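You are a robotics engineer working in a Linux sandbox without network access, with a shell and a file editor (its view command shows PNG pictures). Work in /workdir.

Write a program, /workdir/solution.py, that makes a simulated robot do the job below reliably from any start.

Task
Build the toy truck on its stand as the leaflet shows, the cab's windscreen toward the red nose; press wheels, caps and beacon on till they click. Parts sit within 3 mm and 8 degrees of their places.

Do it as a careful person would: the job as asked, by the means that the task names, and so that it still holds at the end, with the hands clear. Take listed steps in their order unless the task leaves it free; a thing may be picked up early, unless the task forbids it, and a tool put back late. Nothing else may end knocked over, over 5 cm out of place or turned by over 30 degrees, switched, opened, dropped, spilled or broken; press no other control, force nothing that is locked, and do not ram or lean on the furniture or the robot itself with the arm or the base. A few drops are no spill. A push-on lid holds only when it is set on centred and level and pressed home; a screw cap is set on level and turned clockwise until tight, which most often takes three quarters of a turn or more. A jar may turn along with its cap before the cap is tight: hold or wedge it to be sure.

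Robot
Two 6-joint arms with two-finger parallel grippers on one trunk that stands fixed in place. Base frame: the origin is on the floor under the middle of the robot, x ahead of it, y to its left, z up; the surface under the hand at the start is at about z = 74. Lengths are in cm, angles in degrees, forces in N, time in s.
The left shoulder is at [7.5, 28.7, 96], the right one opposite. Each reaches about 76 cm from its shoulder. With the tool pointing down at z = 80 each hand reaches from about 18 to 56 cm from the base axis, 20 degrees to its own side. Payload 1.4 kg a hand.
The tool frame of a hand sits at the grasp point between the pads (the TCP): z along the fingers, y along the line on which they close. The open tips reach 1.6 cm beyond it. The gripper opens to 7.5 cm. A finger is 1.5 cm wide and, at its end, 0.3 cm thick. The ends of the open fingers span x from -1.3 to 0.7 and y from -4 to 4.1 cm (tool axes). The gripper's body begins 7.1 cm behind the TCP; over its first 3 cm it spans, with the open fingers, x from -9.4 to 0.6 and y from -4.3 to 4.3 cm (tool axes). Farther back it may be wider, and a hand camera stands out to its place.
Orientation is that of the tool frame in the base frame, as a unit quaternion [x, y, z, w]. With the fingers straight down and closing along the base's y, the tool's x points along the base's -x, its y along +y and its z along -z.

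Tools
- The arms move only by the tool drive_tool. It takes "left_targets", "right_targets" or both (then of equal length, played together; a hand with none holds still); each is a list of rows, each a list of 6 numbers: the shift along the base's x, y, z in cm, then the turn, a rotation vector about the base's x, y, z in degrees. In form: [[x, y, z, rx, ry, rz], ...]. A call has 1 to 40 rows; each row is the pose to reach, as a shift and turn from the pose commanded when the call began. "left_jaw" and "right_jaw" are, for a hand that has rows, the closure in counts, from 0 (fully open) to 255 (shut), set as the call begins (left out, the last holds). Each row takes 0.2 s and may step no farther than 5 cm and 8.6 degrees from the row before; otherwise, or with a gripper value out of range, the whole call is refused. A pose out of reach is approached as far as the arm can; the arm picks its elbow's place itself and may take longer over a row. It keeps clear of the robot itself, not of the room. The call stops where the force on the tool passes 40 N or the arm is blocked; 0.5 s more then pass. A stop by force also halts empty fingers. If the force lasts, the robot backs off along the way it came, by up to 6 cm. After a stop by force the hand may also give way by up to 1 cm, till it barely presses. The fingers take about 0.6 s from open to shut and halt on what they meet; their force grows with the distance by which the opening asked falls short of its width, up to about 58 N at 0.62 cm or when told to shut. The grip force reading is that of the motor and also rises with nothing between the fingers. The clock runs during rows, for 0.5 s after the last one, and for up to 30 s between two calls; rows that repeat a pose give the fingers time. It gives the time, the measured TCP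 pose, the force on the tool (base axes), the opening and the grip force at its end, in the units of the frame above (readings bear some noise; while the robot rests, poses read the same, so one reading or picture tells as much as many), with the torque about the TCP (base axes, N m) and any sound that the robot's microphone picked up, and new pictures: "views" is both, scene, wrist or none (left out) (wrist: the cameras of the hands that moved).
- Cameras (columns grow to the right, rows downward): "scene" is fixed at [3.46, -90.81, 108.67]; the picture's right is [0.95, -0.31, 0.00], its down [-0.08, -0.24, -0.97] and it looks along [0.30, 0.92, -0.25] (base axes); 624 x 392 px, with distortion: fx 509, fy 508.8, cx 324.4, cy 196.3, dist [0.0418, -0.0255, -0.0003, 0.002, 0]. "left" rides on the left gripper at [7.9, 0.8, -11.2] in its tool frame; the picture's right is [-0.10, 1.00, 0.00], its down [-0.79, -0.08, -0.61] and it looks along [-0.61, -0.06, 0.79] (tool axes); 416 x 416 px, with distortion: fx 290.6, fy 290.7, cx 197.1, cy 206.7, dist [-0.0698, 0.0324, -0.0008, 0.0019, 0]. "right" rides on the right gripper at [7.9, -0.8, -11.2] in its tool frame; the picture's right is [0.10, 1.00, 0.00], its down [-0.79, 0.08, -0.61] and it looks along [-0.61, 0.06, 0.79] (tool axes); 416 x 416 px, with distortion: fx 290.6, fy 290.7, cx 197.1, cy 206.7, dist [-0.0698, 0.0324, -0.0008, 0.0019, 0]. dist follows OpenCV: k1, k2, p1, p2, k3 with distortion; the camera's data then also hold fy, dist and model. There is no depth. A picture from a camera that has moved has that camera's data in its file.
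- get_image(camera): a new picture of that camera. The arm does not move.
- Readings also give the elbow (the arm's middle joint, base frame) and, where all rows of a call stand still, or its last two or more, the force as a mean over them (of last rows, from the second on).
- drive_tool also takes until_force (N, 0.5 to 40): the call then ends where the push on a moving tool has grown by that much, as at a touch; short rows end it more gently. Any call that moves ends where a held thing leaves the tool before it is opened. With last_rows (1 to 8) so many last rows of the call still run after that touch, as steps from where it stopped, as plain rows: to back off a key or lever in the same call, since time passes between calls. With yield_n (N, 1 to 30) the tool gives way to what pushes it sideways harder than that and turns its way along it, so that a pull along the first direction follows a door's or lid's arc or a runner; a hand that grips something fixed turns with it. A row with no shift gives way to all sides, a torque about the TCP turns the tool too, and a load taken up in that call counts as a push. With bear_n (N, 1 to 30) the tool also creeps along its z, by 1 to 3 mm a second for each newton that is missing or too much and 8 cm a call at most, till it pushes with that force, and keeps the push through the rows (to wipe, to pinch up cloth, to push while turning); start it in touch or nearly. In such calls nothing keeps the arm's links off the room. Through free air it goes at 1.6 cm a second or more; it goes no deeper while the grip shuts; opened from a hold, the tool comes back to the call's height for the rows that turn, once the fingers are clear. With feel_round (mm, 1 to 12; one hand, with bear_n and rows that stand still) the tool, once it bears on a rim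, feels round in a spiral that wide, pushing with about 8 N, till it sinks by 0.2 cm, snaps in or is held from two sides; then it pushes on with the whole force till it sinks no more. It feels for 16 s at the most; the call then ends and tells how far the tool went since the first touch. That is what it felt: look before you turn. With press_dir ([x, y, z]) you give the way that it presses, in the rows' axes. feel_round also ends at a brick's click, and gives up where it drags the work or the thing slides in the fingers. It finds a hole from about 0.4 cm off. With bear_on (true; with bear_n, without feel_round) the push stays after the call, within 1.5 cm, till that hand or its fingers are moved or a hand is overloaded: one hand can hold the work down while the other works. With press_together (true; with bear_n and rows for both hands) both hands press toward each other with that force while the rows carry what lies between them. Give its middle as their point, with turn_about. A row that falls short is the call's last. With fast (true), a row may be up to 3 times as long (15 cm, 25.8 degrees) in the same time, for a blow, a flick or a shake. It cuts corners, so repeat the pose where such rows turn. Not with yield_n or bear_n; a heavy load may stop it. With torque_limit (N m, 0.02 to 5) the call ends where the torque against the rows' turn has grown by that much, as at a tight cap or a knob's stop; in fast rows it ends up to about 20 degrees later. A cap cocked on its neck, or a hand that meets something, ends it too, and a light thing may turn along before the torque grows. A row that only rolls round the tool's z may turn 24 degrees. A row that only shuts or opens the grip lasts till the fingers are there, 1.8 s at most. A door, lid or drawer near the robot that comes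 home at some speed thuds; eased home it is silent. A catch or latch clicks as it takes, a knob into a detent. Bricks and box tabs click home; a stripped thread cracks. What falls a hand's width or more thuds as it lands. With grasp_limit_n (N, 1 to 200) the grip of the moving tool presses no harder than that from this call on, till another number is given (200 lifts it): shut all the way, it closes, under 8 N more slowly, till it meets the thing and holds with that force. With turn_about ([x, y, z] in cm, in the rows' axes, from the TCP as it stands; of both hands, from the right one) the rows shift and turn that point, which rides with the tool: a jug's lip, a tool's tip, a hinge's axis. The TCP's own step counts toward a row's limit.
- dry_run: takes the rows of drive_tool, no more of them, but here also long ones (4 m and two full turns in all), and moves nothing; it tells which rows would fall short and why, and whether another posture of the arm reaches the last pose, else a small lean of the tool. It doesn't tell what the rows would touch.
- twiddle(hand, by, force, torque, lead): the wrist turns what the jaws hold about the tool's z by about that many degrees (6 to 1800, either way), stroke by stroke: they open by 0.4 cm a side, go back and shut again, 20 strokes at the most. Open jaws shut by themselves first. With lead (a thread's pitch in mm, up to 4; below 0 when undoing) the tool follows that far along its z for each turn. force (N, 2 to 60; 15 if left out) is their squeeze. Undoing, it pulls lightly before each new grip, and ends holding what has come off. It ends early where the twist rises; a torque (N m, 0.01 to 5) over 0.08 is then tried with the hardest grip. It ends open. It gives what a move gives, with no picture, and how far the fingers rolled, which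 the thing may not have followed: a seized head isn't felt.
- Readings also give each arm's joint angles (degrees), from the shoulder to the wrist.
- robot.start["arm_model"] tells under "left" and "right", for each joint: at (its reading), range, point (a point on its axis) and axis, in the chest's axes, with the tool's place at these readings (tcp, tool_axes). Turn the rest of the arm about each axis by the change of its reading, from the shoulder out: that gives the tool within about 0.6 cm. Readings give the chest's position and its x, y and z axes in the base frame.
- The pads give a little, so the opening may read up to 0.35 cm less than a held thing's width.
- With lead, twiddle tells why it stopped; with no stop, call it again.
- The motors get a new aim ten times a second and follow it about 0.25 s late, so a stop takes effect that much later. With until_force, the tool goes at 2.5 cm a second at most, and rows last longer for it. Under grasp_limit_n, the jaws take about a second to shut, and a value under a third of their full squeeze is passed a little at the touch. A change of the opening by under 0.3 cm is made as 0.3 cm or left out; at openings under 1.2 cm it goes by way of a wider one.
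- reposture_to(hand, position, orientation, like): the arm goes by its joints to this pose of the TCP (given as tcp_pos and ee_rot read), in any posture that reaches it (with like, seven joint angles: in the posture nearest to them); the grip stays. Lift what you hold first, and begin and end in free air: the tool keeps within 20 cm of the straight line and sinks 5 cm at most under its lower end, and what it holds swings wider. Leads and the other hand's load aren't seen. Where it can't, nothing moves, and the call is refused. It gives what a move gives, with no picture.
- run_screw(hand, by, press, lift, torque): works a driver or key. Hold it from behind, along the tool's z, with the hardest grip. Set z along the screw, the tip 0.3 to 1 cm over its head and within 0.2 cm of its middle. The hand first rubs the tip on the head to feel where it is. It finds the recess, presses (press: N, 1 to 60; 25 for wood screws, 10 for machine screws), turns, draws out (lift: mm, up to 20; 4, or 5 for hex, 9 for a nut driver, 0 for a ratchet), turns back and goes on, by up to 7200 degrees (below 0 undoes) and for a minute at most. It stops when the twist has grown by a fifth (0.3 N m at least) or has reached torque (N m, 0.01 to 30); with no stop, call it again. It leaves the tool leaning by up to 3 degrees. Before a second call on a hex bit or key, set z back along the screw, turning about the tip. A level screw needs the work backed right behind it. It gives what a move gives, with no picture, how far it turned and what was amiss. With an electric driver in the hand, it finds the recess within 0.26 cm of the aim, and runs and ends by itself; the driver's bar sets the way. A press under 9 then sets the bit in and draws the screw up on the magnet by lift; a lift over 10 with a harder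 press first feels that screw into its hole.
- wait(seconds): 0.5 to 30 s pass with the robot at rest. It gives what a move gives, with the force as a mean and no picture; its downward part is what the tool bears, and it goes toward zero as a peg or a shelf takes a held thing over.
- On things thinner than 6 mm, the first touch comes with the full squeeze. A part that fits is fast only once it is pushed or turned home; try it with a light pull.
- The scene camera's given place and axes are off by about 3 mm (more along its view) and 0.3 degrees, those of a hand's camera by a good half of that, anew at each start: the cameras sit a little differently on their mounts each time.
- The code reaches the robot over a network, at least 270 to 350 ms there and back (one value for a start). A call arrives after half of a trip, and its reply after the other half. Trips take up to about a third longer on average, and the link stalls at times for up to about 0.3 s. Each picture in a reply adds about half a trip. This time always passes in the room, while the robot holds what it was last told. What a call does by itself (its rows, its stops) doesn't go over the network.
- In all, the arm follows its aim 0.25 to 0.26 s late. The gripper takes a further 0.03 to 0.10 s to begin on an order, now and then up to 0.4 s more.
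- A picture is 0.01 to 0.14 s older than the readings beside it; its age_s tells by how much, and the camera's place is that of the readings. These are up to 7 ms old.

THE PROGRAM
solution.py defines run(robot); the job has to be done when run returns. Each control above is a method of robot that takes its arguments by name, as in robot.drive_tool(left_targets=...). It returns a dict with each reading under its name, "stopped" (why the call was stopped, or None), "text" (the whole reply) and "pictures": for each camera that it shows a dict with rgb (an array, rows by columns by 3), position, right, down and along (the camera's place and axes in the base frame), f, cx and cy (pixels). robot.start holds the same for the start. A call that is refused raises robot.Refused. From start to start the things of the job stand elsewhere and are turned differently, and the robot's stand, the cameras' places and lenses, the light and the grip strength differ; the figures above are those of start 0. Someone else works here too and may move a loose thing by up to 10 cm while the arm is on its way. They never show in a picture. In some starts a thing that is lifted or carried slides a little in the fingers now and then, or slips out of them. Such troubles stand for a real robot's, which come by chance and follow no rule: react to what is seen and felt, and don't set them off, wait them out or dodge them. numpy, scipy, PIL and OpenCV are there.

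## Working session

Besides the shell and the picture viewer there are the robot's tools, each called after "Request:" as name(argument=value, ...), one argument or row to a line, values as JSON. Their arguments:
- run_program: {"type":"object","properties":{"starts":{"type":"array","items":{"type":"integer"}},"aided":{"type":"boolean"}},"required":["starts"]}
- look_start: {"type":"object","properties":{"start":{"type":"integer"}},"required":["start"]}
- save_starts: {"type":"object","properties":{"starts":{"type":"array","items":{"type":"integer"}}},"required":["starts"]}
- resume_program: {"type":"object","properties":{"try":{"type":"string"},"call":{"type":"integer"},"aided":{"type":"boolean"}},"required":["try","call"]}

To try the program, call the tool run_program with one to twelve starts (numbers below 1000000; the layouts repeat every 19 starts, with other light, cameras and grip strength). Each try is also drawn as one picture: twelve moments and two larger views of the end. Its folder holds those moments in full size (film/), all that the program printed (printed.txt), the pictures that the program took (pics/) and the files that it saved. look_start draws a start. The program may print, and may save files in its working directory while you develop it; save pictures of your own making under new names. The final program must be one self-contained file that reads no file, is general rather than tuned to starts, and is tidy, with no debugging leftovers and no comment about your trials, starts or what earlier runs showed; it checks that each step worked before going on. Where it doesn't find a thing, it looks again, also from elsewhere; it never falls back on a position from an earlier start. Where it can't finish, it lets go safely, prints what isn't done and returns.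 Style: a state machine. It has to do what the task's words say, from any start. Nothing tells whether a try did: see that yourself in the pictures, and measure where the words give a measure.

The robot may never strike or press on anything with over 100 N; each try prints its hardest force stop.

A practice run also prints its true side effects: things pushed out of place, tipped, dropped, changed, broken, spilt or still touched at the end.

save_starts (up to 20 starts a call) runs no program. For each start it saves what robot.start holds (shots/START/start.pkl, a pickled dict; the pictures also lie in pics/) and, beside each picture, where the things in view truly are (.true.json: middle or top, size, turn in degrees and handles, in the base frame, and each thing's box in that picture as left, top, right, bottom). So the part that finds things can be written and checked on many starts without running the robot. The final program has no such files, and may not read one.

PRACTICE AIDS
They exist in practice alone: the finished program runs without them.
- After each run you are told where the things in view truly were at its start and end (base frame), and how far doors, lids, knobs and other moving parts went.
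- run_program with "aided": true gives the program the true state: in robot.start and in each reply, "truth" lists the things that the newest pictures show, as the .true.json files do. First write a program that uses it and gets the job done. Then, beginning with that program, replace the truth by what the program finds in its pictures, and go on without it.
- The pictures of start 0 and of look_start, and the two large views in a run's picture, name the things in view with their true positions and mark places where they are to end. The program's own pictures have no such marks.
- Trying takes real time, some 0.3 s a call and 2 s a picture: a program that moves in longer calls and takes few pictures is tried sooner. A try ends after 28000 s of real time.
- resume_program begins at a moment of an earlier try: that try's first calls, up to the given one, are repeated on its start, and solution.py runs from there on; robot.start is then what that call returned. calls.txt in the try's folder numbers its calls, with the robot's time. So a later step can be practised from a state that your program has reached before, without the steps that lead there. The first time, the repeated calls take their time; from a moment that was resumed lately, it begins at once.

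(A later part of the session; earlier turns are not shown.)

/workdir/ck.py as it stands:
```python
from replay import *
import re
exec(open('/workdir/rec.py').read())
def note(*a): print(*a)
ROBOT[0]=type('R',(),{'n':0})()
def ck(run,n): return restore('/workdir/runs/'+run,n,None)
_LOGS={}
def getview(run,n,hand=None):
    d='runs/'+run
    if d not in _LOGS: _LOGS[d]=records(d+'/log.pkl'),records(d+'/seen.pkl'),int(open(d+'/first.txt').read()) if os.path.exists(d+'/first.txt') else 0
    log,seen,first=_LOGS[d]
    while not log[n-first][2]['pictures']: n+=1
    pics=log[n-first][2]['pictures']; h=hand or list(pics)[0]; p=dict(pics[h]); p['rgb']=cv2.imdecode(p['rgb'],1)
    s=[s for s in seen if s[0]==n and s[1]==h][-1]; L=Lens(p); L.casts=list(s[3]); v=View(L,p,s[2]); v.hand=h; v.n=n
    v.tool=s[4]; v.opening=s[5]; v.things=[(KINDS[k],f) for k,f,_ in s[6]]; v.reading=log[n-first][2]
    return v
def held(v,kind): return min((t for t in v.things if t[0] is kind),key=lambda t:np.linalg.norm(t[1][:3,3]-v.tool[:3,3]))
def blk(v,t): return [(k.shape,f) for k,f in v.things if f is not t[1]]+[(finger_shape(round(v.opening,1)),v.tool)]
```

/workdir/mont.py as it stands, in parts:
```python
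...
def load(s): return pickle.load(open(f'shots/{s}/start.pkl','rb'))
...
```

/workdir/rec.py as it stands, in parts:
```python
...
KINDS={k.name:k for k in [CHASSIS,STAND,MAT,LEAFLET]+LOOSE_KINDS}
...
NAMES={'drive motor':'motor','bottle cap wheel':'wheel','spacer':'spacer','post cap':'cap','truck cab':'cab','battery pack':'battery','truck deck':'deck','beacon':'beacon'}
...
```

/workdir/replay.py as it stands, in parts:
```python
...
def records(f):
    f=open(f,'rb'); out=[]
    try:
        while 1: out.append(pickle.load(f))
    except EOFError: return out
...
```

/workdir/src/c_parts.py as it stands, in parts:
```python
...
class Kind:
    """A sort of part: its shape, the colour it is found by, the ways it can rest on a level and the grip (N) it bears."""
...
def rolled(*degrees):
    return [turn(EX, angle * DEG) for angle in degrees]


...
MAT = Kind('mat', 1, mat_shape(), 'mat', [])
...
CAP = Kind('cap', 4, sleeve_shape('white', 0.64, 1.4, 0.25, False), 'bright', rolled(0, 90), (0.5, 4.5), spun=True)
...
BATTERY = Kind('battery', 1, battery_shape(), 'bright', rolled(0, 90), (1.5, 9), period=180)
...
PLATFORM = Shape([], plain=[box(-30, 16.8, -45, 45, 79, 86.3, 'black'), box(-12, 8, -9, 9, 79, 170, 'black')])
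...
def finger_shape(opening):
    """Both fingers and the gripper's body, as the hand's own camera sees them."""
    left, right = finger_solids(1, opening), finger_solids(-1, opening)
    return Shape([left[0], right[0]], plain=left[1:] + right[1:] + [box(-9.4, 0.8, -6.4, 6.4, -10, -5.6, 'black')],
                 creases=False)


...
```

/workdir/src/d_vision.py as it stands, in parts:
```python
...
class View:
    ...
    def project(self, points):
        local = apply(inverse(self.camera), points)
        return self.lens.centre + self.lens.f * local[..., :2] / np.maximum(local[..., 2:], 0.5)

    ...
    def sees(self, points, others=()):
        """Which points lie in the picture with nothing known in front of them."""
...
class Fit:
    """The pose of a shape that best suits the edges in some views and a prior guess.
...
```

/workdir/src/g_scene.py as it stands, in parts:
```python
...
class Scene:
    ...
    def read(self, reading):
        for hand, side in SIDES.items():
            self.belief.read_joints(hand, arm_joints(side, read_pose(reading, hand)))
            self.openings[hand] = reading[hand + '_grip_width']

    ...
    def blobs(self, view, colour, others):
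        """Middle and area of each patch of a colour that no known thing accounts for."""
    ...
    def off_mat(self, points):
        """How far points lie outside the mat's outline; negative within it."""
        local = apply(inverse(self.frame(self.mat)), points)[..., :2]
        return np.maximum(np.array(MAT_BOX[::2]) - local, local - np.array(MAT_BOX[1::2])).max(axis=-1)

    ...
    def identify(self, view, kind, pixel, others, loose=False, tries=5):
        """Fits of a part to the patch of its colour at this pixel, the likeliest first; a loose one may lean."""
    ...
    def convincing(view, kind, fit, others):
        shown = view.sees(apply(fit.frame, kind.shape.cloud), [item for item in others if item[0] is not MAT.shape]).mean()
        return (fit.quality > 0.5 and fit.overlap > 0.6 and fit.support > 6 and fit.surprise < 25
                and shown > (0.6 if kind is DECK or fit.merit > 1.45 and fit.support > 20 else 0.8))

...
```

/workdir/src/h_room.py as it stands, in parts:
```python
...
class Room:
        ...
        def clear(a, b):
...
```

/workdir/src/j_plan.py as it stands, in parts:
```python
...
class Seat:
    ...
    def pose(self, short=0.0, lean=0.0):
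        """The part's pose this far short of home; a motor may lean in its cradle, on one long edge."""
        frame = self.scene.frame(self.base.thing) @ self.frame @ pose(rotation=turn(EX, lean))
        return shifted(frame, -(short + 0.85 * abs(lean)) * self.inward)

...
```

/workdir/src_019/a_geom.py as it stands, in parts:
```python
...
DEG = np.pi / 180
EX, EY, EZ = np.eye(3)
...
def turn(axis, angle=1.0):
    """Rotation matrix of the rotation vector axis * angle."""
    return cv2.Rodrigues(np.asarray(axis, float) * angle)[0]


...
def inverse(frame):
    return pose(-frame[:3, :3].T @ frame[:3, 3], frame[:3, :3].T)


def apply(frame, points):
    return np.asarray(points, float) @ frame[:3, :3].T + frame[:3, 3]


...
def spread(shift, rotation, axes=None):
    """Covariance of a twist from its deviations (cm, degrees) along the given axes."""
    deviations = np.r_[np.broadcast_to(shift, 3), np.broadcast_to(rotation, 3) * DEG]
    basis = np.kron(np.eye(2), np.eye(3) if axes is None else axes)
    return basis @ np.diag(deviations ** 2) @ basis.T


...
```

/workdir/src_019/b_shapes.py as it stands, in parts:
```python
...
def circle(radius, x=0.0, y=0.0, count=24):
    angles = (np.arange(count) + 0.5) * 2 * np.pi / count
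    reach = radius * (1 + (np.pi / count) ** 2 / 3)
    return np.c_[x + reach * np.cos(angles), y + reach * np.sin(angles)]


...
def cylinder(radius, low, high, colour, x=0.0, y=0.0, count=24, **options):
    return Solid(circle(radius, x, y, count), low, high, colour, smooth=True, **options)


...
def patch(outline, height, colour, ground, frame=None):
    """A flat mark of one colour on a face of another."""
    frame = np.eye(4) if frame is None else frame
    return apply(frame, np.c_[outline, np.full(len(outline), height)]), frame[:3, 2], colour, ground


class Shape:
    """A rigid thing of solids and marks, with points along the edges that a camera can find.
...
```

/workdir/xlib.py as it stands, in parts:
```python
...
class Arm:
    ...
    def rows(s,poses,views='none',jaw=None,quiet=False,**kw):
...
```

View /workdir/v/a.png

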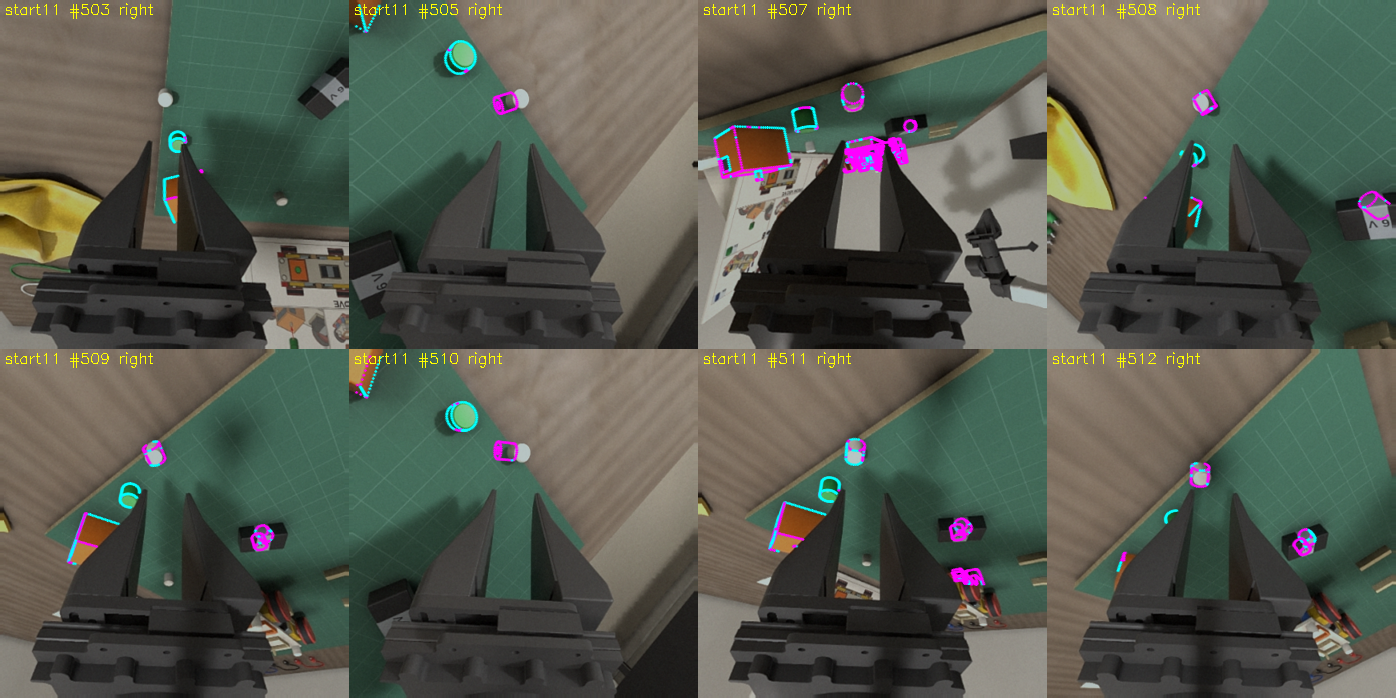

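```bash
cd /workdir; sed -n '1,/^class Lines/p' src/d_vision.py; sed -n '/^class Shape/,/def distances/p' src/b_shapes.py
```

```text
# ---------------------------------------------------------------- vision

MAT_TINT = np.array([-0.42, -0.17, np.log(110)])
MARGIN = 10


def chroma(rgb):
    """Log ratios of red and blue to green."""
    logs = np.log(rgb + 4)
    return logs[..., 0] - logs[..., 1], logs[..., 2] - logs[..., 1]


def colour_shares(rgb):
    """For balanced colours, how far each pixel belongs to each of COLOURS (0 to 1)."""
    a, b = chroma(rgb)
    light = rgb.mean(axis=-1)
    lit = ramp(rgb.max(axis=-1), 22, 40)
    neutral = ramp(np.hypot(a - 0.01, b), 0.2, 0.1)
    shares = {
        'any': np.ones_like(a),
        'mat': ramp(a, -0.12, -0.26) * ramp(b, -0.42, -0.32) * ramp(b, 0.12, 0.0),
        'wood': ramp(a, -0.16, -0.02) * ramp(a, 0.42, 0.3) * ramp(b, -0.14, -0.22) * ramp(b, -0.7, -0.55) * lit,
        'red': ramp(a, 0.3, 0.5) * ramp(b + 0.15 * a, -0.36, -0.2) * lit,
        'orange': ramp(a, 0.24, 0.38) * ramp(b + 0.15 * a, -0.2, -0.36) * lit,
        'yellow': ramp(b, -0.45, -0.65) * ramp(a, -0.2, -0.05) * ramp(a, 0.42, 0.3) * lit,
        'blue': ramp(b, 0.1, 0.28) * ramp(a, -0.03, -0.16),
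        'green': ramp(b, -0.27, -0.4) * ramp(a, -0.25, -0.42) * lit,
        'white': neutral * ramp(light, 45, 80),
        'bright': neutral * ramp(light, 90, 115),
        'grey': ramp(np.hypot(a + 0.05, b), 0.26, 0.14) * ramp(light, 25, 45),
        'black': ramp(np.hypot(a, b), 0.34, 0.18) * ramp(light, 100, 75),
    }
    return np.stack([shares[name] for name in COLOURS], axis=-1).astype(np.float32)


class Lens:
    """Takes distortion, colour cast and exposure out of one camera's pictures, going by the green mat."""

    def __init__(self, picture):
        height, width = picture['rgb'].shape[:2]
        self.f = picture['f']
        self.centre = np.array([picture['cx'], picture['cy']]) + MARGIN
        given = np.array([[self.f, 0, picture['cx']], [0, picture.get('fy', self.f), picture['cy']], [0, 0, 1]])
        ideal = np.array([[self.f, 0, self.centre[0]], [0, self.f, self.centre[1]], [0, 0, 1]])
        self.size = (width + 2 * MARGIN, height + 2 * MARGIN)
        self.maps = cv2.initUndistortRectifyMap(given, np.array(picture.get('dist', np.zeros(5)), float), None,
                                                ideal, self.size, cv2.CV_32FC1)
        self.inside = ((self.maps[0] > 3) & (self.maps[0] < width - 4)
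                       & (self.maps[1] > 3) & (self.maps[1] < height - 4))
        self.casts = []

    def develop(self, picture):
        rgb = cv2.remap(picture['rgb'].astype(np.float32), *self.maps, cv2.INTER_CUBIC,
                        borderMode=cv2.BORDER_REPLICATE).clip(0, 255)
        coarse = cv2.resize(rgb, None, fx=0.25, fy=0.25, interpolation=cv2.INTER_AREA)
        a, b = chroma(coarse)
        on_mat = (a < -0.22) & (coarse[..., 1] > 50) & (np.abs(b + 0.17) < 0.22)
        if on_mat.mean() > 0.04:
            self.casts.append([np.median(a[on_mat]), np.median(b[on_mat]), np.log(np.percentile(coarse[on_mat, 1], 80))])
        red, blue, light = np.median(self.casts[-15:], axis=0) - MAT_TINT if self.casts else np.zeros(3)
        return rgb * np.exp(-light - np.array([red, 0, blue])).astype(np.float32)


class View:
    """A picture and the pose of its camera."""

    def __init__(self, lens, picture, camera):
        self.lens, self.camera = lens, camera
        self.rgb = lens.develop(picture)
        self.smooth = cv2.GaussianBlur(self.rgb, (0, 0), 0.6)
        self.shares = colour_shares(self.smooth)
        light = np.log(self.rgb.clip(0).sum(axis=2) + 10)
        self.ridges = cv2.GaussianBlur(light, (0, 0), 0.7) - cv2.GaussianBlur(light, (0, 0), 1.6)
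        self.bare = cv2.erode(colour_shares(cv2.blur(self.rgb, (5, 5)))[..., COLOURS.index('mat')], np.ones((5, 5)))

    def share(self, colour):
        return self.shares[..., COLOURS.index(colour)]

    def project(self, points):
        local = apply(inverse(self.camera), points)
        return self.lens.centre + self.lens.f * local[..., :2] / np.maximum(local[..., 2:], 0.5)

    def rays(self, pixels):
        flat = (np.asarray(pixels, float) - self.lens.centre) / self.lens.f
        return unit(np.concatenate([flat, np.ones_like(flat[..., :1])], axis=-1)) @ self.camera[:3, :3].T

    def on_level(self, pixels, height):
        rays, eye = self.rays(pixels), self.camera[:3, 3]
        return eye + rays * (height - eye[2]) / np.minimum(rays[..., 2:], -1e-3)

    def sees(self, points, others=()):
        """Which points lie in the picture with nothing known in front of them."""
        pixels = np.round(self.project(points)).astype(int)
        seen = ((pixels >= 0) & (pixels < self.lens.size)).all(axis=1)
        seen &= (points - self.camera[:3, 3]) @ self.camera[:3, 2] > 1
        seen[seen] = self.lens.inside[pixels[seen, 1], pixels[seen, 0]]
        eye = self.camera[:3, 3]
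        rays = unit(points - eye)
        for shape, frame in others:
            to_middle = apply(frame, shape.middle) - eye
            near = seen & (to_middle @ to_middle - (rays @ to_middle) ** 2 < (shape.radius + 0.2) ** 2)
            if near.any():
                back = inverse(frame)
                seen[near] = ~shape.hides(apply(back, eye), apply(back, points[near]), grow=0.05, short=0.2)
        return seen


def sample(image, pixels):
    return cv2.remap(image, pixels[..., 0].astype(np.float32), pixels[..., 1].astype(np.float32),
                     cv2.INTER_LINEAR, borderMode=cv2.BORDER_REPLICATE)


class Edges:
    """The edge points of a shape that a view should show, and what it shows across each of them."""

    STEP = 0.5

    def __init__(self, view, shape, frame, reach, others=()):
        self.view = view
        eye = apply(inverse(frame), view.camera[:3, 3])
        sight = eye - shape.points
        left, right = (sight * shape.left).sum(axis=1) > 0, (sight * shape.right).sum(axis=1) > 0
        index = np.flatnonzero((left != right) | (left & shape.sharp))
        index = index[view.sees(apply(frame, shape.points[index]), others)]
        if len(index):
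            index = index[~shape.hides(eye, shape.points[index], grow=-0.01)]
        self.points, self.weights = shape.points[index], shape.weights[index]
        if not len(index):
            return
        self.pixels = view.project(apply(frame, self.points))
        along = view.project(apply(frame, self.points + 0.01 * shape.tangents[index])) - self.pixels
        along = unit(along)
        rightward = np.c_[-along[:, 1], along[:, 0]]
        left, right = left[index], right[index]
        self.normals = np.where(left[:, None], rightward, -rightward)
        inner = np.where(left, shape.colours[index, 0], shape.colours[index, 1])
        outer = np.where(left & right, shape.colours[index, 1], -1)
        beside = view.rays(self.pixels + 1.5 * self.normals) @ frame[:3, :3]
        before_own = outer < 0
        before_own[before_own] = shape.hides(eye, eye + 200 * beside[before_own])
        outer[before_own] = 0
        self.telling = np.where((outer < 0) & (inner > 0) | shape.telling[index], 1.0, 0.1) * self.weights
        self.telling[inner == COLOURS.index('black')] *= 0.35
        self.along, self.inner, self.outer = along, inner, outer
        if reach:
            self.scan(reach)

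    def best_shifts(self, radius, count=1):
        """The shifts (px) of all points together at which the colours beside them suit best."""
        chosen = np.flatnonzero((self.inner > 0) & (self.telling > 0.5 * self.weights))
        chosen = chosen[::max(1, len(chosen) // 250)]
        if not len(chosen):
            return np.zeros((1, 2))
        steps = np.arange(-int(radius / 2), int(radius / 2) + 1) * 2
        shifts = np.stack(np.meshgrid(steps, steps), axis=-1).reshape(-1, 2)
        shares = []
        for side in (-2.5, 2.5):
            pixels = np.round(self.pixels[chosen] + side * self.normals[chosen]).astype(int) + shifts[:, None]
            pixels = pixels.clip(0, np.array(self.view.lens.size) - 1)
            shares.append(self.view.shares[pixels[..., 1], pixels[..., 0], self.inner[chosen]])
        scores = (shares[0] * (1 - shares[1])) @ self.weights[chosen] * (1 - 0.1 * (shifts ** 2).sum(axis=1) / radius ** 2)
        best = []
        for _ in range(count):
            best.append(shifts[scores.argmax()])
            scores[np.linalg.norm(shifts - best[-1], axis=1) < 7] = -1
        return np.array(best)

    def scan(self, reach):
        """Finds the colour steps across each point and rates how well they suit its faces."""
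        along, inner, outer = self.along, self.inner, self.outer
        pad = 5
        steps = np.arange(-int(reach / self.STEP) - pad, int(reach / self.STEP) + pad + 1) * self.STEP
        line = self.pixels[:, None] + steps[None, :, None] * self.normals[:, None]
        rgb = sum(sample(self.view.rgb, line + k * along[:, None]) for k in (-1, 0, 1)) / 3
        change = rgb[:, 4:] + rgb[:, 3:-1] - rgb[:, 1:-3] - rgb[:, :-4]
        level = cv2.blur(rgb.mean(axis=2), (13, 1))[:, 2:-2] + 25
        grey = change.mean(axis=2)
        strength = np.sqrt(0.5 * grey ** 2 + 1.5 * ((change - grey[..., None]) ** 2).sum(axis=2))
        before, here, after = (strength[:, pad - 2 + k:strength.shape[1] - pad + 2 + k] for k in (-1, 0, 1))
        bend = np.minimum(before - 2 * here + after, -1e-6)
        self.offsets = steps[pad:-pad] + self.STEP * np.clip(0.5 * (before - after) / bend, -0.5, 0.5)
        contrast = here / level[:, pad - 2:level.shape[1] - pad + 2]
        column, row = np.moveaxis(np.round(line).astype(int).clip(0, np.array(self.view.lens.size) - 1), -1, 0)
        own, other = (self.view.shares[row, column, colour[:, None]] for colour in (inner, np.maximum(outer, 0)))
        middle = rgb.shape[1] // 2
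        self.telling = self.telling * (0.15 + 0.85 * ramp(rgb[:, middle - 5:middle + 6].max(axis=(1, 2)), 35, 75))
        count = here.shape[1]
        within = np.maximum(own[:, :count], own[:, 2:count + 2])
        beyond = np.where((outer < 0)[:, None], 1 - 0.85 * np.minimum(own[:, -count:], own[:, -count - 2:-2]),
                          np.maximum(other[:, -count:], other[:, -count - 2:-2]))
        beyond = np.where(((inner == 0) & (outer < 0))[:, None], 1, beyond)
        self.steps = ((here >= before) & (here > after)) * ramp(contrast, 0.05, 0.3)
        self.ratings = self.steps * (0.15 + 0.85 * within * beyond)

    def found(self, frame):
        """Per point: how clear a step, of whatever colours, lies within a pixel of it."""
        moved = ((self.view.project(apply(frame, self.points)) - self.pixels) * self.normals).sum(axis=1)
        return (np.minimum(2 * self.steps, 1) * ramp(np.abs(self.offsets - moved[:, None]), 1.1, 0.6)).max(axis=1)

    def match(self, frame, width):
        """Per point: how far the best step lies from it (px), its rating, and the gain of a twist."""
        world = apply(frame, self.points)
        moved = ((self.view.project(world) - self.pixels) * self.normals).sum(axis=1)
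        gaps = self.offsets - moved[:, None]
        ratings = self.ratings / (1 + (gaps / width) ** 2) ** 2
        best = np.arange(len(gaps)), ratings.argmax(axis=1)
        local = apply(inverse(self.view.camera), world)
        depth = local[:, 2:]
        slope = np.c_[self.normals, -(self.normals * local[:, :2]).sum(axis=1, keepdims=True) / depth]
        slope = (self.view.lens.f * slope / depth) @ self.view.camera[:3, :3].T
        return gaps[best], ratings[best], np.c_[slope, np.cross(world - frame[:3, 3], slope)]


class Lines(Edges):
class Shape:
    """A rigid thing of solids and marks, with points along the edges that a camera can find.

    Each point has a tangent and, for the faces to its left and right, a normal and a colour.
    Solids given as plain take up room and hide things, but their edges are not sought.
    """

    def __init__(self, solids, marks=(), plain=(), step=0.2, creases=True):
        self.solids = list(solids) + list(plain)
        self.corners = np.concatenate([solid.corners for solid in self.solids])
        self.planes = np.concatenate([solid.planes for solid in self.solids])
        self.first_plane = np.cumsum([0] + [len(solid.planes) for solid in self.solids[:-1]])
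        self.middle, self.half = (self.corners.min(axis=0) + self.corners.max(axis=0)) / 2, np.ptp(self.corners, axis=0) / 2
        self.radius = np.linalg.norm(self.corners - self.middle, axis=1).max()
        lines = [(a, b, solid.planes[left, :3], solid.planes[right, :3], solid.colours[left],
                  solid.colours[right], sharp and (creases or solid.colours[left] != solid.colours[right]))
                 for solid in solids for a, b, left, right, sharp in solid.edges]
        solid_lines = len(lines)
        for outline, normal, colour, ground in marks:
            lines += [(a, b, normal, normal, colour, ground, True)
                      for a, b in zip(outline, np.roll(outline, -1, axis=0))]
        rows = []
        for index, (a, b, left, right, left_colour, right_colour, sharp) in enumerate(lines):
            length = np.linalg.norm(b - a)
            count = max(1, int(round(length / step)))
            for share in (np.arange(count) + 0.5) / count:
                rows.append([*(a + share * (b - a)), *((b - a) / length), *left, *right,
                             COLOURS.index(left_colour), COLOURS.index(right_colour), sharp,
                             length / count / step, index >= solid_lines])
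        rows = self.without_seams(np.array(rows, float).reshape(-1, 17))
        self.points, self.tangents, self.left, self.right = (rows[:, i:i + 3] for i in (0, 3, 6, 9))
        self.colours = rows[:, 12:14].astype(int)
        self.sharp = rows[:, 14] > 0
        self.weights = np.minimum(rows[:, 15], 1)
        self.telling = rows[:, 16] > 0
        cloud = np.r_[self.corners, self.points]
        self.cloud = cloud[np.unique(np.round(cloud / 0.22), axis=0, return_index=True)[1]]

    def without_seams(self, rows):
        """Drops edge points that are buried or lie in a plain joint; a half buried edge becomes a flat line."""
        points, tangents, marked = rows[:, :3], rows[:, 3:6], rows[:, 16] > 0
        bare, flush = [], []
        colours = np.array([COLOURS.index(solid.colours[0]) for solid in self.solids])
        for normals, sense in ((rows[:, 6:9], 1), (rows[:, 9:12], -1)):
            inward = 0.03 * sense * np.cross(normals, tangents)
            bare.append(self.distance(points + inward + 0.01 * normals) > 0)
            beyond = self.distances(points - inward - 0.01 * normals)
            flush.append((beyond.min(axis=1) < 0) & (colours[beyond.argmin(axis=1)] == rows[:, 12])
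                         & (self.distance(points - inward + 0.01 * normals) > 0))
        seam = ((bare[0] & flush[0]) | (bare[1] & flush[1])) & (bare[0] != bare[1])
        only_left, only_right = bare[0] & ~bare[1] & ~marked, bare[1] & ~bare[0] & ~marked
        rows[only_left, 9:12], rows[only_left, 13] = rows[only_left, 6:9], 0
        rows[only_right, 6:9], rows[only_right, 12] = rows[only_right, 9:12], 0
        return rows[(bare[0] | bare[1]) & (marked | ~seam)]

    def hides(self, eye, points, grow=0.0, short=0.06):
        """Which of the points (own frame) lie in or behind this shape, seen from the eye."""
        start = self.planes[:, :3] @ eye + self.planes[:, 3] - grow
        rays = points - eye
        rate = rays @ self.planes[:, :3].T
        crossing = -start / np.where(np.abs(rate) < 1e-9, 1e-9, rate)
        entry = np.maximum.reduceat(np.where(rate < 0, crossing, 0), self.first_plane, axis=1)
        leave = np.minimum.reduceat(np.where(rate >= 0, crossing, 9), self.first_plane, axis=1)
        limit = 1 - short / np.linalg.norm(rays, axis=1)
        return (entry < np.minimum(leave, limit[:, None])).any(axis=1)

    def distances(self, points):
```

```bash
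cd /workdir; export OMP_NUM_THREADS=1 OPENBLAS_NUM_THREADS=1; ls runs | tr '\n' ' ' | cut -c1-900; echo; cat > t54.py <<'E'
# collects crops of loose white parts (caps, battery) with their poses: capset.pkl
from ck import *
import ck as CK, glob
out=[]
for d in sorted(glob.glob('runs/019_start*')+glob.glob('runs/017_start*')):
    run=d[5:]; log=records(d+'/log.pkl'); seen=records(d+'/seen.pkl'); tr={}
    for n,(name,kw,r) in enumerate(log[:120]):
        t=r.get('truth') or []; t=t.get('things',[]) if isinstance(t,dict) else t
        for x in t:
            k=NAMES.get(x['name'])
            if k in ('cap','battery','beacon','spacer'): tr.setdefault((k,)+tuple(np.round(np.array(x['centre'])[:2]/1.).astype(int)),(k,np.array(x['centre']),x.get('tilt'),x.get('yaw'),n))
    print(run,len(log),[(v[0][:3],v[1].round(1).tolist(),v[2]) for v in tr.values() if v[0]=='cap'])
E
python3 t54.py 2>&1 | cut -c1-220
```

```text
002_start7 003_start0 004_start0 005_start0 006_start0 006_start13 006_start9 007_start0 007_start12 008_start0 009_start12 009_start18 009_start3 009_start7 010_start12 011_start12 012_start18 012_start3 013_start12 014_start12 014_start18 014_start3 014_start7 015_start12 015_start18 015_start3 015_start5 015_start7 015_start8 016_start0 016_start1 016_start2 016_start3 016_start4 016_start5 016_start6 016_start7 016_start8 016_start9 017_start0 017_start1 017_start12 017_start14 017_start18 017_start2 017_start3 017_start5 017_start6 017_start7 017_start8 017_start9 018_start2 018_start3 018_start7 018_start8 019_start1 019_start10 019_start11 019_start13 019_start15 019_start16 019_start17 019_start2 019_start3 019_start4 019_start7 019_start8 

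017_start0 770 [('cap', [55.7, -9.7, 74.9], 149)]
017_start1 523 [('cap', [54.1, -35.5, 75.8], 0)]
017_start12 198 [('cap', [41.1, -19.1, 75.8], 0), ('cap', [27.8, -20.5, 74.7], 0), ('cap', [39.2, -35.1, 75.8], 0), ('cap', [33.7, -36.4, 75.8], 0)]
017_start14 445 [('cap', [33.3, 3.4, 75.8], 0), ('cap', [35.7, -27.2, 75.8], 0)]
017_start18 311 [('cap', [48.4, -27.5, 75.8], 0), ('cap', [41.9, -43.6, 74.7], 0), ('cap', [23.7, -28.4, 75.8], 0)]
017_start2 901 [('cap', [21.9, -21.7, 75.8], 0), ('cap', [39.1, -25.8, 75.8], 0), ('cap', [39.3, -38.4, 75.8], 0), ('cap', [25.0, -47.2, 74.7], 0)]
017_start3 855 [('cap', [36.0, -14.0, 75.8], 0), ('cap', [43.8, -31.5, 75.8], 0)]
017_start5 112 [('cap', [35.4, -19.6, 75.8], 0)]
017_start6 762 [('cap', [31.4, -15.5, 74.7], 180), ('cap', [32.7, -26.1, 74.6], 90)]
017_start7 412 [('cap', [33.5, -21.5, 75.8], 0), ('cap', [40.6, -16.3, 75.8], 0)]
017_start8 855 [('cap', [36.3, -23.4, 75.8], 0)]
017_start9 171 [('cap', [54.1, -12.3, 75.8], 0)]
019_start1 655 [('cap', [54.1, -35.5, 75.8], 0)]
019_start10 488 [('cap', [55.1, -14.9, 74.6], 90)]
019_start11 901 [('cap', [58.1, -11.7, 75.8], 0), ('cap', [32.6, 4.4, 74.7], 0)]
019_start13 408 [('cap', [27.2, -7.4, 74.6], 90)]
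019_start15 652 [('cap', [40.3, -26.0, 75.8], 0)]
019_start16 461 [('cap', [41.1, -19.1, 75.8], 0), ('cap', [58.0, -30.6, 75.8], 0), ('cap', [38.3, -28.7, 75.8], 0)]
019_start17 671 [('cap', [38.7, -26.2, 75.8], 0)]
019_start2 572 [('cap', [21.9, -21.7, 75.8], 0), ('cap', [39.1, -25.8, 75.8], 0), ('cap', [39.3, -38.4, 75.8], 0), ('cap', [25.0, -47.2, 74.7], 0)]
019_start3 563 [('cap', [36.0, -14.0, 75.8], 0), ('cap', [43.8, -31.5, 75.8], 0)]
019_start4 446 [('cap', [22.2, -31.3, 74.6], 90)]
019_start7 597 [('cap', [33.5, -21.5, 75.8], 0), ('cap', [40.6, -16.3, 75.8], 0)]
019_start8 471 [('cap', [36.3, -23.4, 75.8], 0)]
```

```bash
cd /workdir; export OMP_NUM_THREADS=1 OPENBLAS_NUM_THREADS=1; cat > t54.py <<'E'
# collects views of loose caps / batteries with their poses (own frame): capset.pkl
from ck import *
import ck as CK, glob
out=[]
for d in sorted(glob.glob('runs/019_start*')+glob.glob('runs/017_start*')):
    run=d[5:]; log=records(d+'/log.pkl'); seen=records(d+'/seen.pkl'); tr={}
    for n,(name,kw,r) in enumerate(log[:60]):
        t=r.get('truth') or []; t=t.get('things',[]) if isinstance(t,dict) else t
        for x in t:
            k=NAMES.get(x['name'])
            if k: tr.setdefault((k,)+tuple(np.round(np.array(x['centre'])[:2],0)),(k,np.array(x['centre']),x.get('tilt'),x.get('yaw')))
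    s=[s for s in seen if s[0]<=45][-1]; P=[]
    for k,f,_ in s[6]:
        c=apply(f,KINDS[k].shape.middle); m=[v[1] for v in tr.values() if v[0]==k and np.linalg.norm(v[1]-c)<1.2]
        if m: P.append((m[0][:2],c[:2]))
    P=np.array(P); A=cv2.estimateAffinePartial2D(P[:,0],P[:,1],ransacReprojThreshold=.2)[0]
    items=[]
    for k,c,tilt,yaw in tr.values():
        if k in ('cap','battery'):
            p=np.r_[A@np.r_[c[:2],1],c[2]]; items.append([KINDS[k],pose(p,turn(EZ,yaw*DEG)@turn(EX,tilt*DEG)),'T'])
    notes=open(d+'/notes.txt').read(); last=0
    for m in re.finditer(r'move cap .* from \[ *([-\d.]+) +([-\d.]+) +([-\d.]+) *\] to \[ *([-\d.]+) +([-\d.]+)',notes):
        p=np.array([float(x) for x in m.groups()[:3]])
        if all(np.linalg.norm(p[:2]-i[1][:2,3])>1.5 for i in items): items.append([CAP,pose((p[0],p[1],75.8 if p[2]>75.3 else 74.7)),'M'])
        q=np.array([float(x) for x in m.groups()[3:]]); items.append([None,pose((q[0],q[1],0)),'R'])
    first=[int(x) for x in re.findall(r'pick @(\d+) cap',notes)]
    for kind,F,src in items:
        if kind is None: continue
        end=min([s[0] for s in seen if np.linalg.norm(s[4][:3,3]-F[:3,3])<2.2]+[9999])
        c=[]
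        for s in seen:
            if s[0]>=end: break
            L=np.linalg.norm(s[2][:3,3]-F[:3,3]); loc=apply(inverse(s[2]),F[:3,3])
            if L<32 and loc[2]>0 and np.abs(loc[:2]/loc[2]).max()<.62: c.append(s)
        got=0
        for s in c[::max(1,len(c)//14)]:
            v=getview(run,s[0],s[1]); oth=[(k.shape,f) for k,f in v.things if np.linalg.norm(f[:3,3]-F[:3,3])>1.3 and not(kind is BATTERY and k is CAP and np.linalg.norm(f[:3,3]-F[:3,3])<3)]+[(finger_shape(round(v.opening,1)),v.tool),(PLATFORM,np.eye(4))]
            if v.sees(apply(F,kind.shape.cloud[::3]),[o for o in oth if o[0] is not MAT.shape]).mean()>.95: out.append((run,s[0],s[1],kind.name,F,src)); got+=1
    CK._LOGS.clear()
pickle.dump(out,open('capset.pkl','wb')); print(len(out),sum(o[3]=='cap' for o in out))
E
python3 t54.py 2>&1 | tail -5 | cut -c1-220; cat > t55.py <<'E'
from ck import *
import ck as CK
S=pickle.load(open('capset.pkl','rb')); rows={}
for run,n,h,k,F,src in S:
    if k==sys.argv[1]: rows.setdefault((run,tuple(F[:2,3].round(1))),[]).append((n,h,F))
tiles=[]; last=None; keys=list(rows)[int(sys.argv[2]):int(sys.argv[3])]
for key in keys:
    if key[0]!=last: CK._LOGS.clear(); last=key[0]
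    r=rows[key]; row=[]
    for n,h,F in [r[i] for i in np.unique(np.linspace(0,len(r)-1,4).astype(int))]:
        v=getview(key[0],n,h); p=v.project(F[:3,3]); w=int(KINDS[sys.argv[1]].shape.radius*1.5*290/np.linalg.norm(F[:3,3]-v.camera[:3,3]))
        c=cv2.getRectSubPix(v.rgb,(2*w,2*w),tuple(map(float,p))); row.append(cv2.resize(c,(72,72),interpolation=cv2.INTER_CUBIC).clip(0,255).astype(np.uint8))
    row=np.hstack(row+[np.zeros((72,72,3),np.uint8)]*(4-len(row))+[np.zeros((72,6,3),np.uint8)]); row=np.ascontiguousarray(row); cv2.putText(row,key[0][1:3]+'_'+key[0][9:],(0,10),0,.35,(255,255,0)); tiles.append(row)
while len(tiles)%5: tiles.append(0*tiles[0])
cv2.imwrite('v/a.png',np.vstack([np.hstack(tiles[i:i+5]) for i in range(0,len(tiles),5)])[...,::-1]); print(len(rows))
E
python3 t55.py cap 0 60
```

```text
  File "/workdir/t54.py", line 16, in <module>
    P=np.array(P); A=cv2.estimateAffinePartial2D(P[:,0],P[:,1],ransacReprojThreshold=.2)[0]
                     ~~~~~~~~~~~~~~~~~~~~~~~~~~~^^^^^^^^^^^^^^^^^^^^^^^^^^^^^^^^^^^^^^^^
cv2.error: OpenCV(4.12.0) /io/opencv/modules/calib3d/src/ptsetreg.cpp:1108: error: (-215:Assertion failed) count >= 0 && to.checkVector(2) == count in function 'estimateAffinePartial2D'
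Traceback (most recent call last):
  File "/workdir/t55.py", line 3, in <module>
    S=pickle.load(open('capset.pkl','rb')); rows={}
                  ~~~~^^^^^^^^^^^^^^^^^^^
FileNotFoundError: [Errno 2] No such file or directory: 'capset.pkl'
```

View /workdir/v/a.png

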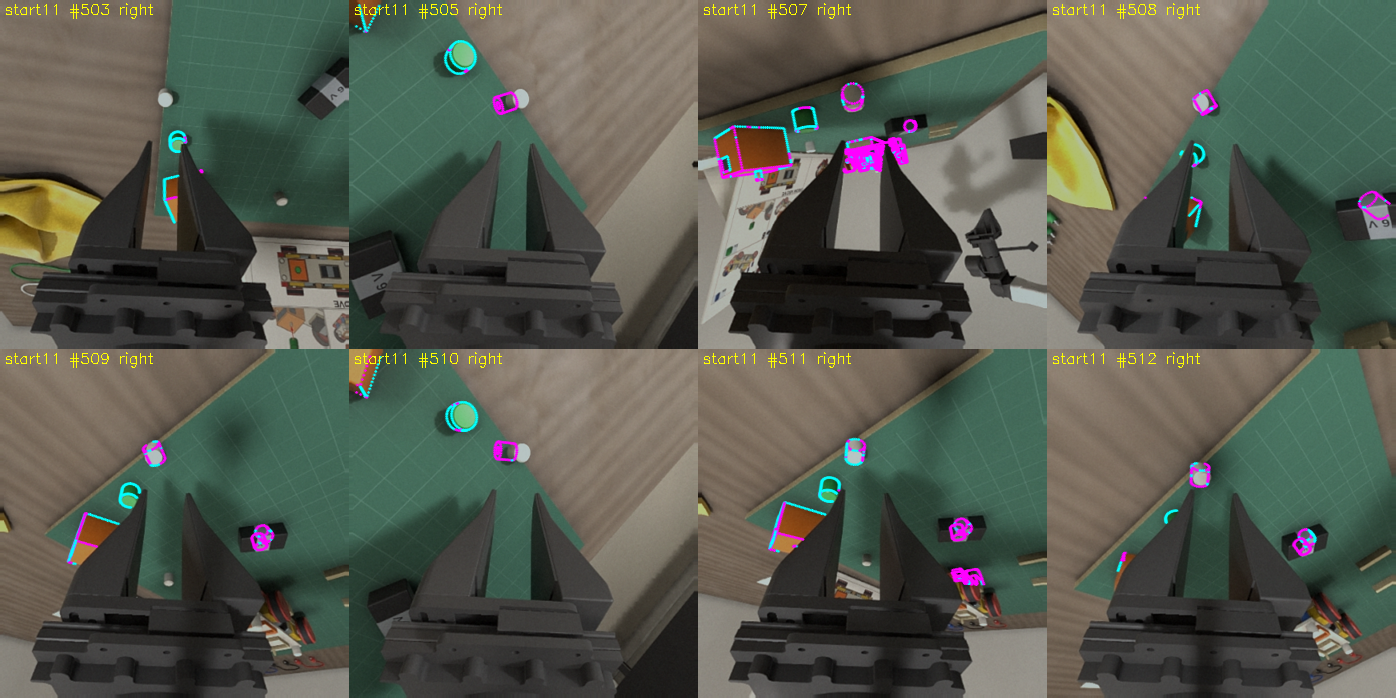

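```bash
cd /workdir; export OMP_NUM_THREADS=1 OPENBLAS_NUM_THREADS=1; sed -i 's/A=cv2.estimateAffinePartial2D(P\[:,0\],P\[:,1\],/A=cv2.estimateAffinePartial2D(P[:,0].astype(np.float32),P[:,1].astype(np.float32),/' t54.py; python3 t54.py 2>&1 | tail -5 | cut -c1-220 && python3 t55.py cap 0 60
```

```text
912 799
73
```

View /workdir/v/a.png

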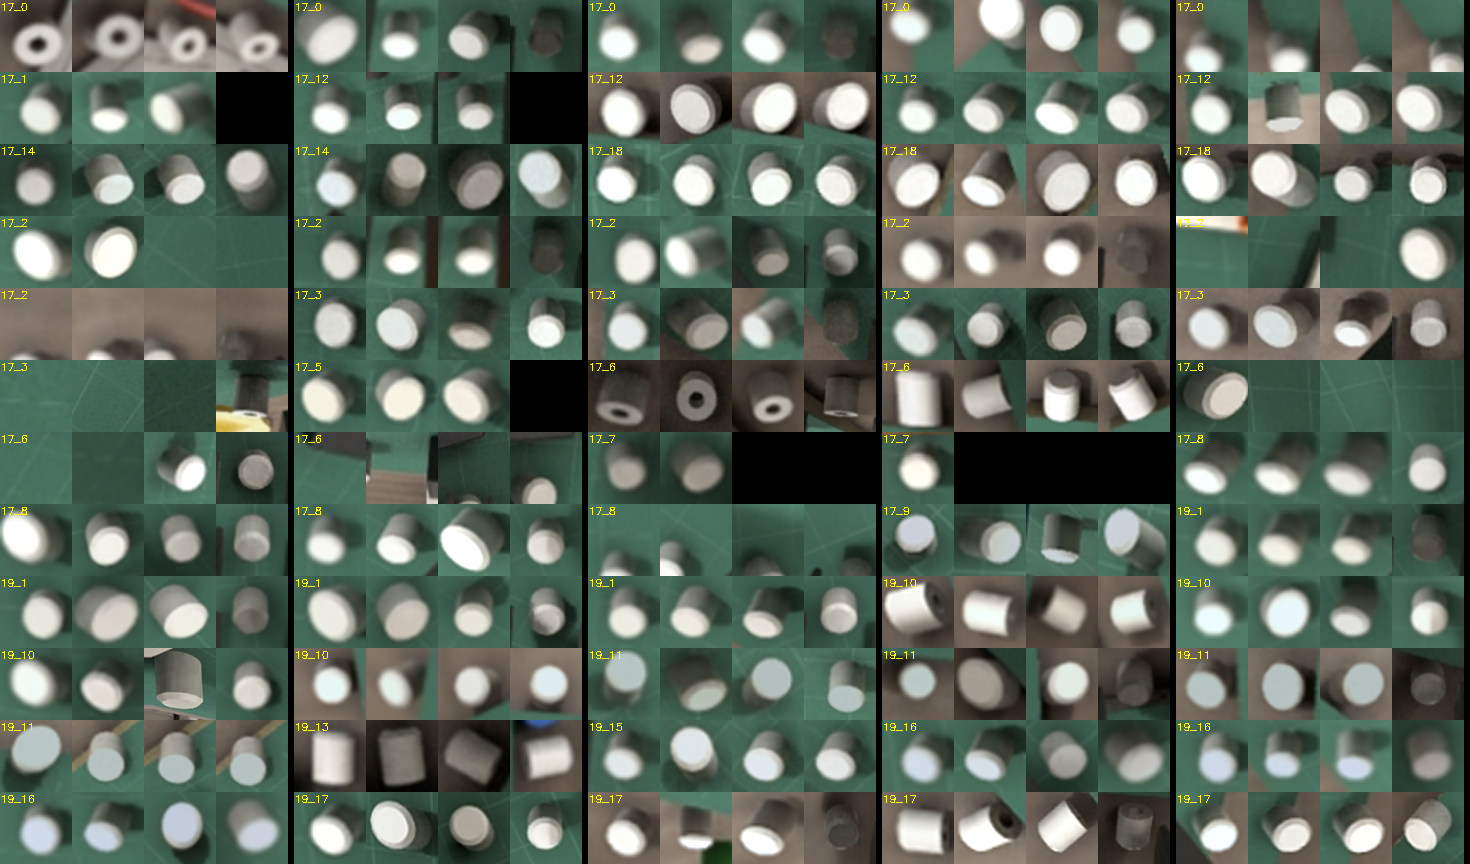

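```bash
cd /workdir; sed -n '1,/^class Shape/p' src/b_shapes.py | head -75
```

```text
# ---------------------------------------------------------------- shapes

COLOURS = ['any', 'mat', 'wood', 'red', 'orange', 'yellow', 'blue', 'green', 'white', 'bright', 'grey', 'black']


class Solid:
    """A convex prism: an outline in x and y that runs from low to high in z.

    high may give a height for each corner, which makes the top slope.
    """

    def __init__(self, outline, low, high, colour, top=None, smooth=False, frame=None, taper=1.0):
        outline = np.asarray(outline, float)
        middle = outline.mean(axis=0)
        count = len(outline)
        frame = np.eye(4) if frame is None else frame
        lower = np.c_[outline, np.full(count, low)]
        upper = np.c_[middle + (outline - middle) * taper, np.broadcast_to(high, count)]
        self.corners = apply(frame, np.r_[lower, upper])
        lower, upper = self.corners[:count], self.corners[count:]
        sides = unit(np.cross(np.roll(lower, -1, axis=0) - lower, upper - lower))
        roof = unit(np.cross(upper[1] - upper[0], upper[2] - upper[0]))
        normals = np.r_[sides, [-frame[:3, 2], roof]]
        anchors = np.r_[lower, [lower[0], upper[0]]]
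        self.planes = np.c_[normals, -(normals * anchors).sum(axis=1)]
        self.colours = [colour] * (count + 1) + [top or colour]
        self.edges = []
        for i in range(count):
            j = (i + 1) % count
            self.edges += [(lower[i], lower[j], i, count, True), (upper[j], upper[i], i, count + 1, True),
                           (lower[j], upper[j], i, j, not smooth)]

    def top(self, frame, x, y, grow):
        """The height of the solid at this pose over each point of the floor; 0 beside it."""
        normals = self.planes[:, :3] @ frame[:3, :3].T
        offsets = self.planes[:, 3] - normals @ frame[:3, 3] - grow * np.hypot(normals[:, 0], normals[:, 1])
        rise = np.where(np.abs(normals[:, 2]) < 1e-4, 1e-4, normals[:, 2])
        heights = -(x[..., None] * normals[:, 0] + y[..., None] * normals[:, 1] + offsets) / rise
        top, bottom = heights[..., rise > 0].min(axis=-1), heights[..., rise < 0].max(axis=-1)
        return np.where(top >= bottom, top, 0)


def rectangle(x_low, x_high, y_low, y_high):
    (x0, x1), (y0, y1) = sorted((x_low, x_high)), sorted((y_low, y_high))
    return np.array([[x0, y0], [x1, y0], [x1, y1], [x0, y1]], float)


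def circle(radius, x=0.0, y=0.0, count=24):
    angles = (np.arange(count) + 0.5) * 2 * np.pi / count
    reach = radius * (1 + (np.pi / count) ** 2 / 3)
    return np.c_[x + reach * np.cos(angles), y + reach * np.sin(angles)]


def box(x_low, x_high, y_low, y_high, z_low, z_high, colour, **options):
    return Solid(rectangle(x_low, x_high, y_low, y_high), z_low, z_high, colour, **options)


def cylinder(radius, low, high, colour, x=0.0, y=0.0, count=24, **options):
    return Solid(circle(radius, x, y, count), low, high, colour, smooth=True, **options)


def fence(x_low, x_high, y_low, y_high, wall, height, colour):
    """Four low walls whose outer faces form the given rectangle."""
    (x0, x1), (y0, y1) = sorted((x_low, x_high)), sorted((y_low, y_high))
    return [box(x0, x1, y0, y0 + wall, 0, height, colour), box(x0, x1, y1 - wall, y1, 0, height, colour),
            box(x0, x0 + wall, y0, y1, 0, height, colour), box(x1 - wall, x1, y0, y1, 0, height, colour)]


def patch(outline, height, colour, ground, frame=None):
    """A flat mark of one colour on a face of another."""
    frame = np.eye(4) if frame is None else frame
    return apply(frame, np.c_[outline, np.full(len(outline), height)]), frame[:3, 2], colour, ground
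```

```bash
cd /workdir; export OMP_NUM_THREADS=1 OPENBLAS_NUM_THREADS=1; cat > t56.py <<'E'
# cap benchmark over shape variants
from ck import *
import ck as CK, time
S=pickle.load(open('capset.pkl','rb'))
def capshape(side,rim=None,low=None,r=.64,L=1.4,rr=.62):
    below=pose((0,0,-L/2),turn(EX,np.pi)); marks=[patch(circle(.25,count=12),0,'any','white' if side=='white' else side,below)]
    if rim: marks.append(patch(circle(rr),L/2-.06,*rim))
    if low: marks.append(patch(circle(r-.01),0,*low,below))
    return Shape([cylinder(r,-L/2,L/2-.08,side)],marks,step=.12,plain=[cylinder(r-.14,L/2-.08,L/2,'white')])
def kind(sh): return Kind('cap',4,sh,'bright',rolled(0,90),(0.5,4.5),spun=True)
V=eval(sys.argv[1]); step=int(sys.argv[2]) if len(sys.argv)>2 else 2
class Fake(Scene):
    def __init__(s,v):
        s.mat='mat'; s.M=[f for k,f in v.things if k is MAT][0]; s.belief=s; s.things=[]
    def frame(s,k): return s.M
    def doubt(s,*a): return spread(.03,.1)
res={k:[] for k in V}; last=None
bad={('017_start0',3),}
for i,(run,n,h,k,F,src) in enumerate(S):
    if i%step: continue
    if run!=last: CK._LOGS.clear(); last=run
    v=getview(run,n,h); sc=Fake(v)
    oth=[(q.shape,f) for q,f in v.things if np.linalg.norm(f[:3,3]-F[:3,3])>1.3 and not(k=='battery' and q is CAP and np.linalg.norm(f[:3,3]-F[:3,3])<3)]+[(finger_shape(round(v.opening,1)),v.tool),(PLATFORM,np.eye(4))]
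    p=v.project(F[:3,3]); d=np.linalg.norm(F[:3,3]-v.camera[:3,3])
    bl=[b for b in sc.blobs(v,'bright',[o for o in oth if o[0] is not MAT.shape]) if np.linalg.norm(b[0]-p)*d/290<(1.1 if k=='cap' else 1.5)]
    size=bl[0][1]*(d/290)**2 if bl else 0
    for name,K in V.items():
        r=dict(i=i,k=k,src=src,size=size,up=abs(F[2,2])>.9,edge=abs(sc.off_mat(F[:3,3]))<1.45,table=F[2,3]<75.2,d=d)
        if k=='cap' and r['up']:
            f=Fit(K.shape,F,spread([.25,.25,.05],1.5),[v],oth,(5,3,1.5,.9)); r.update(q=f.quality,m=f.match,e=np.linalg.norm(f.frame[:3,3]-F[:3,3]))
        fits=sc.identify(v,K,bl[0][0] if bl else p,oth)
        if fits:
            f=fits[0]; r.update(conv=sc.convincing(v,K,f,oth),merit=f.merit,fq=f.quality,ov=f.overlap,ok=k=='cap' and np.linalg.norm(f.frame[:2,3]-F[:2,3])<.8 and abs(np.arcsin(abs(f.frame[2,2]).clip(0,1))-np.arcsin(abs(F[2,2]).clip(0,1)))<18*DEG)
        res[name].append(r)
pickle.dump(res,open('/tmp/capres.pkl','wb'))
for name,R in res.items():
    T=[r for r in R if r['k']=='cap' and r['src']=='T']; M=[r for r in R if r['k']=='cap' and r['size']>.3]
    q=np.array([(r['q'],r['m']) for r in T if 'q' in r]); print(name,'track q',np.percentile(q[:,0],[5,10,25,50]).round(2),'m',np.percentile(q[:,1],[5,10,25,50]).round(2),'taken %.2f'%(np.maximum(q[:,0],q[:,1]-.2)>.4).mean(),'blob %.2f'%np.mean([r['size']>.5 for r in T]))
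    for lab,X in (('up mat',[r for r in M if r['up'] and not r['edge'] and not r['table']]),('up table',[r for r in M if r['up'] and not r['edge'] and r['table']]),('up edge',[r for r in M if r['up'] and r['edge']]),('lying',[r for r in M if not r['up']]),('battery',[r for r in R if r['k']=='battery'])):
        print('    %-9s n %3d  right %3d (conv %3d)  wrong conv %3d'%(lab,len(X),sum(r.get('ok',0) for r in X),sum(r.get('ok',0) and r['conv'] for r in X),sum(not r.get('ok',1) and r['conv'] for r in X)))
E
time python3 t56.py "dict(v0=CAP,v1=kind(capshape('white',('white','any'))),v2=kind(capshape('grey',('white','any'))))" 2
```

```text
v0 track q [0.28 0.37 0.53 0.62] m [0.63 0.8  0.88 0.93] taken 0.96 blob 0.89
    up mat    n 188  right 152 (conv 125)  wrong conv  11
    up table  n  23  right  12 (conv   7)  wrong conv   3
    up edge   n  64  right  29 (conv  25)  wrong conv  19
    lying     n  29  right  23 (conv  16)  wrong conv   1
    battery   n  58  right   0 (conv   0)  wrong conv   0
v1 track q [0.42 0.46 0.55 0.62] m [0.77 0.8  0.85 0.91] taken 0.97 blob 0.89
    up mat    n 188  right 169 (conv 111)  wrong conv   5
    up table  n  23  right  11 (conv   8)  wrong conv   3
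    up edge   n  64  right  28 (conv  23)  wrong conv  15
    lying     n  29  right  22 (conv  12)  wrong conv   1
    battery   n  58  right   0 (conv   0)  wrong conv   0
v2 track q [0.44 0.48 0.59 0.66] m [0.76 0.8  0.86 0.92] taken 0.98 blob 0.89
    up mat    n 188  right 160 (conv 144)  wrong conv  20
    up table  n  23  right  10 (conv   6)  wrong conv   3
    up edge   n  64  right  31 (conv  26)  wrong conv  13
    lying     n  29  right  22 (conv   8)  wrong conv   0
    battery   n  58  right   0 (conv   0)  wrong conv   0
real	2m0.722s
user	1m57.071s
sys	0m1.300s
```

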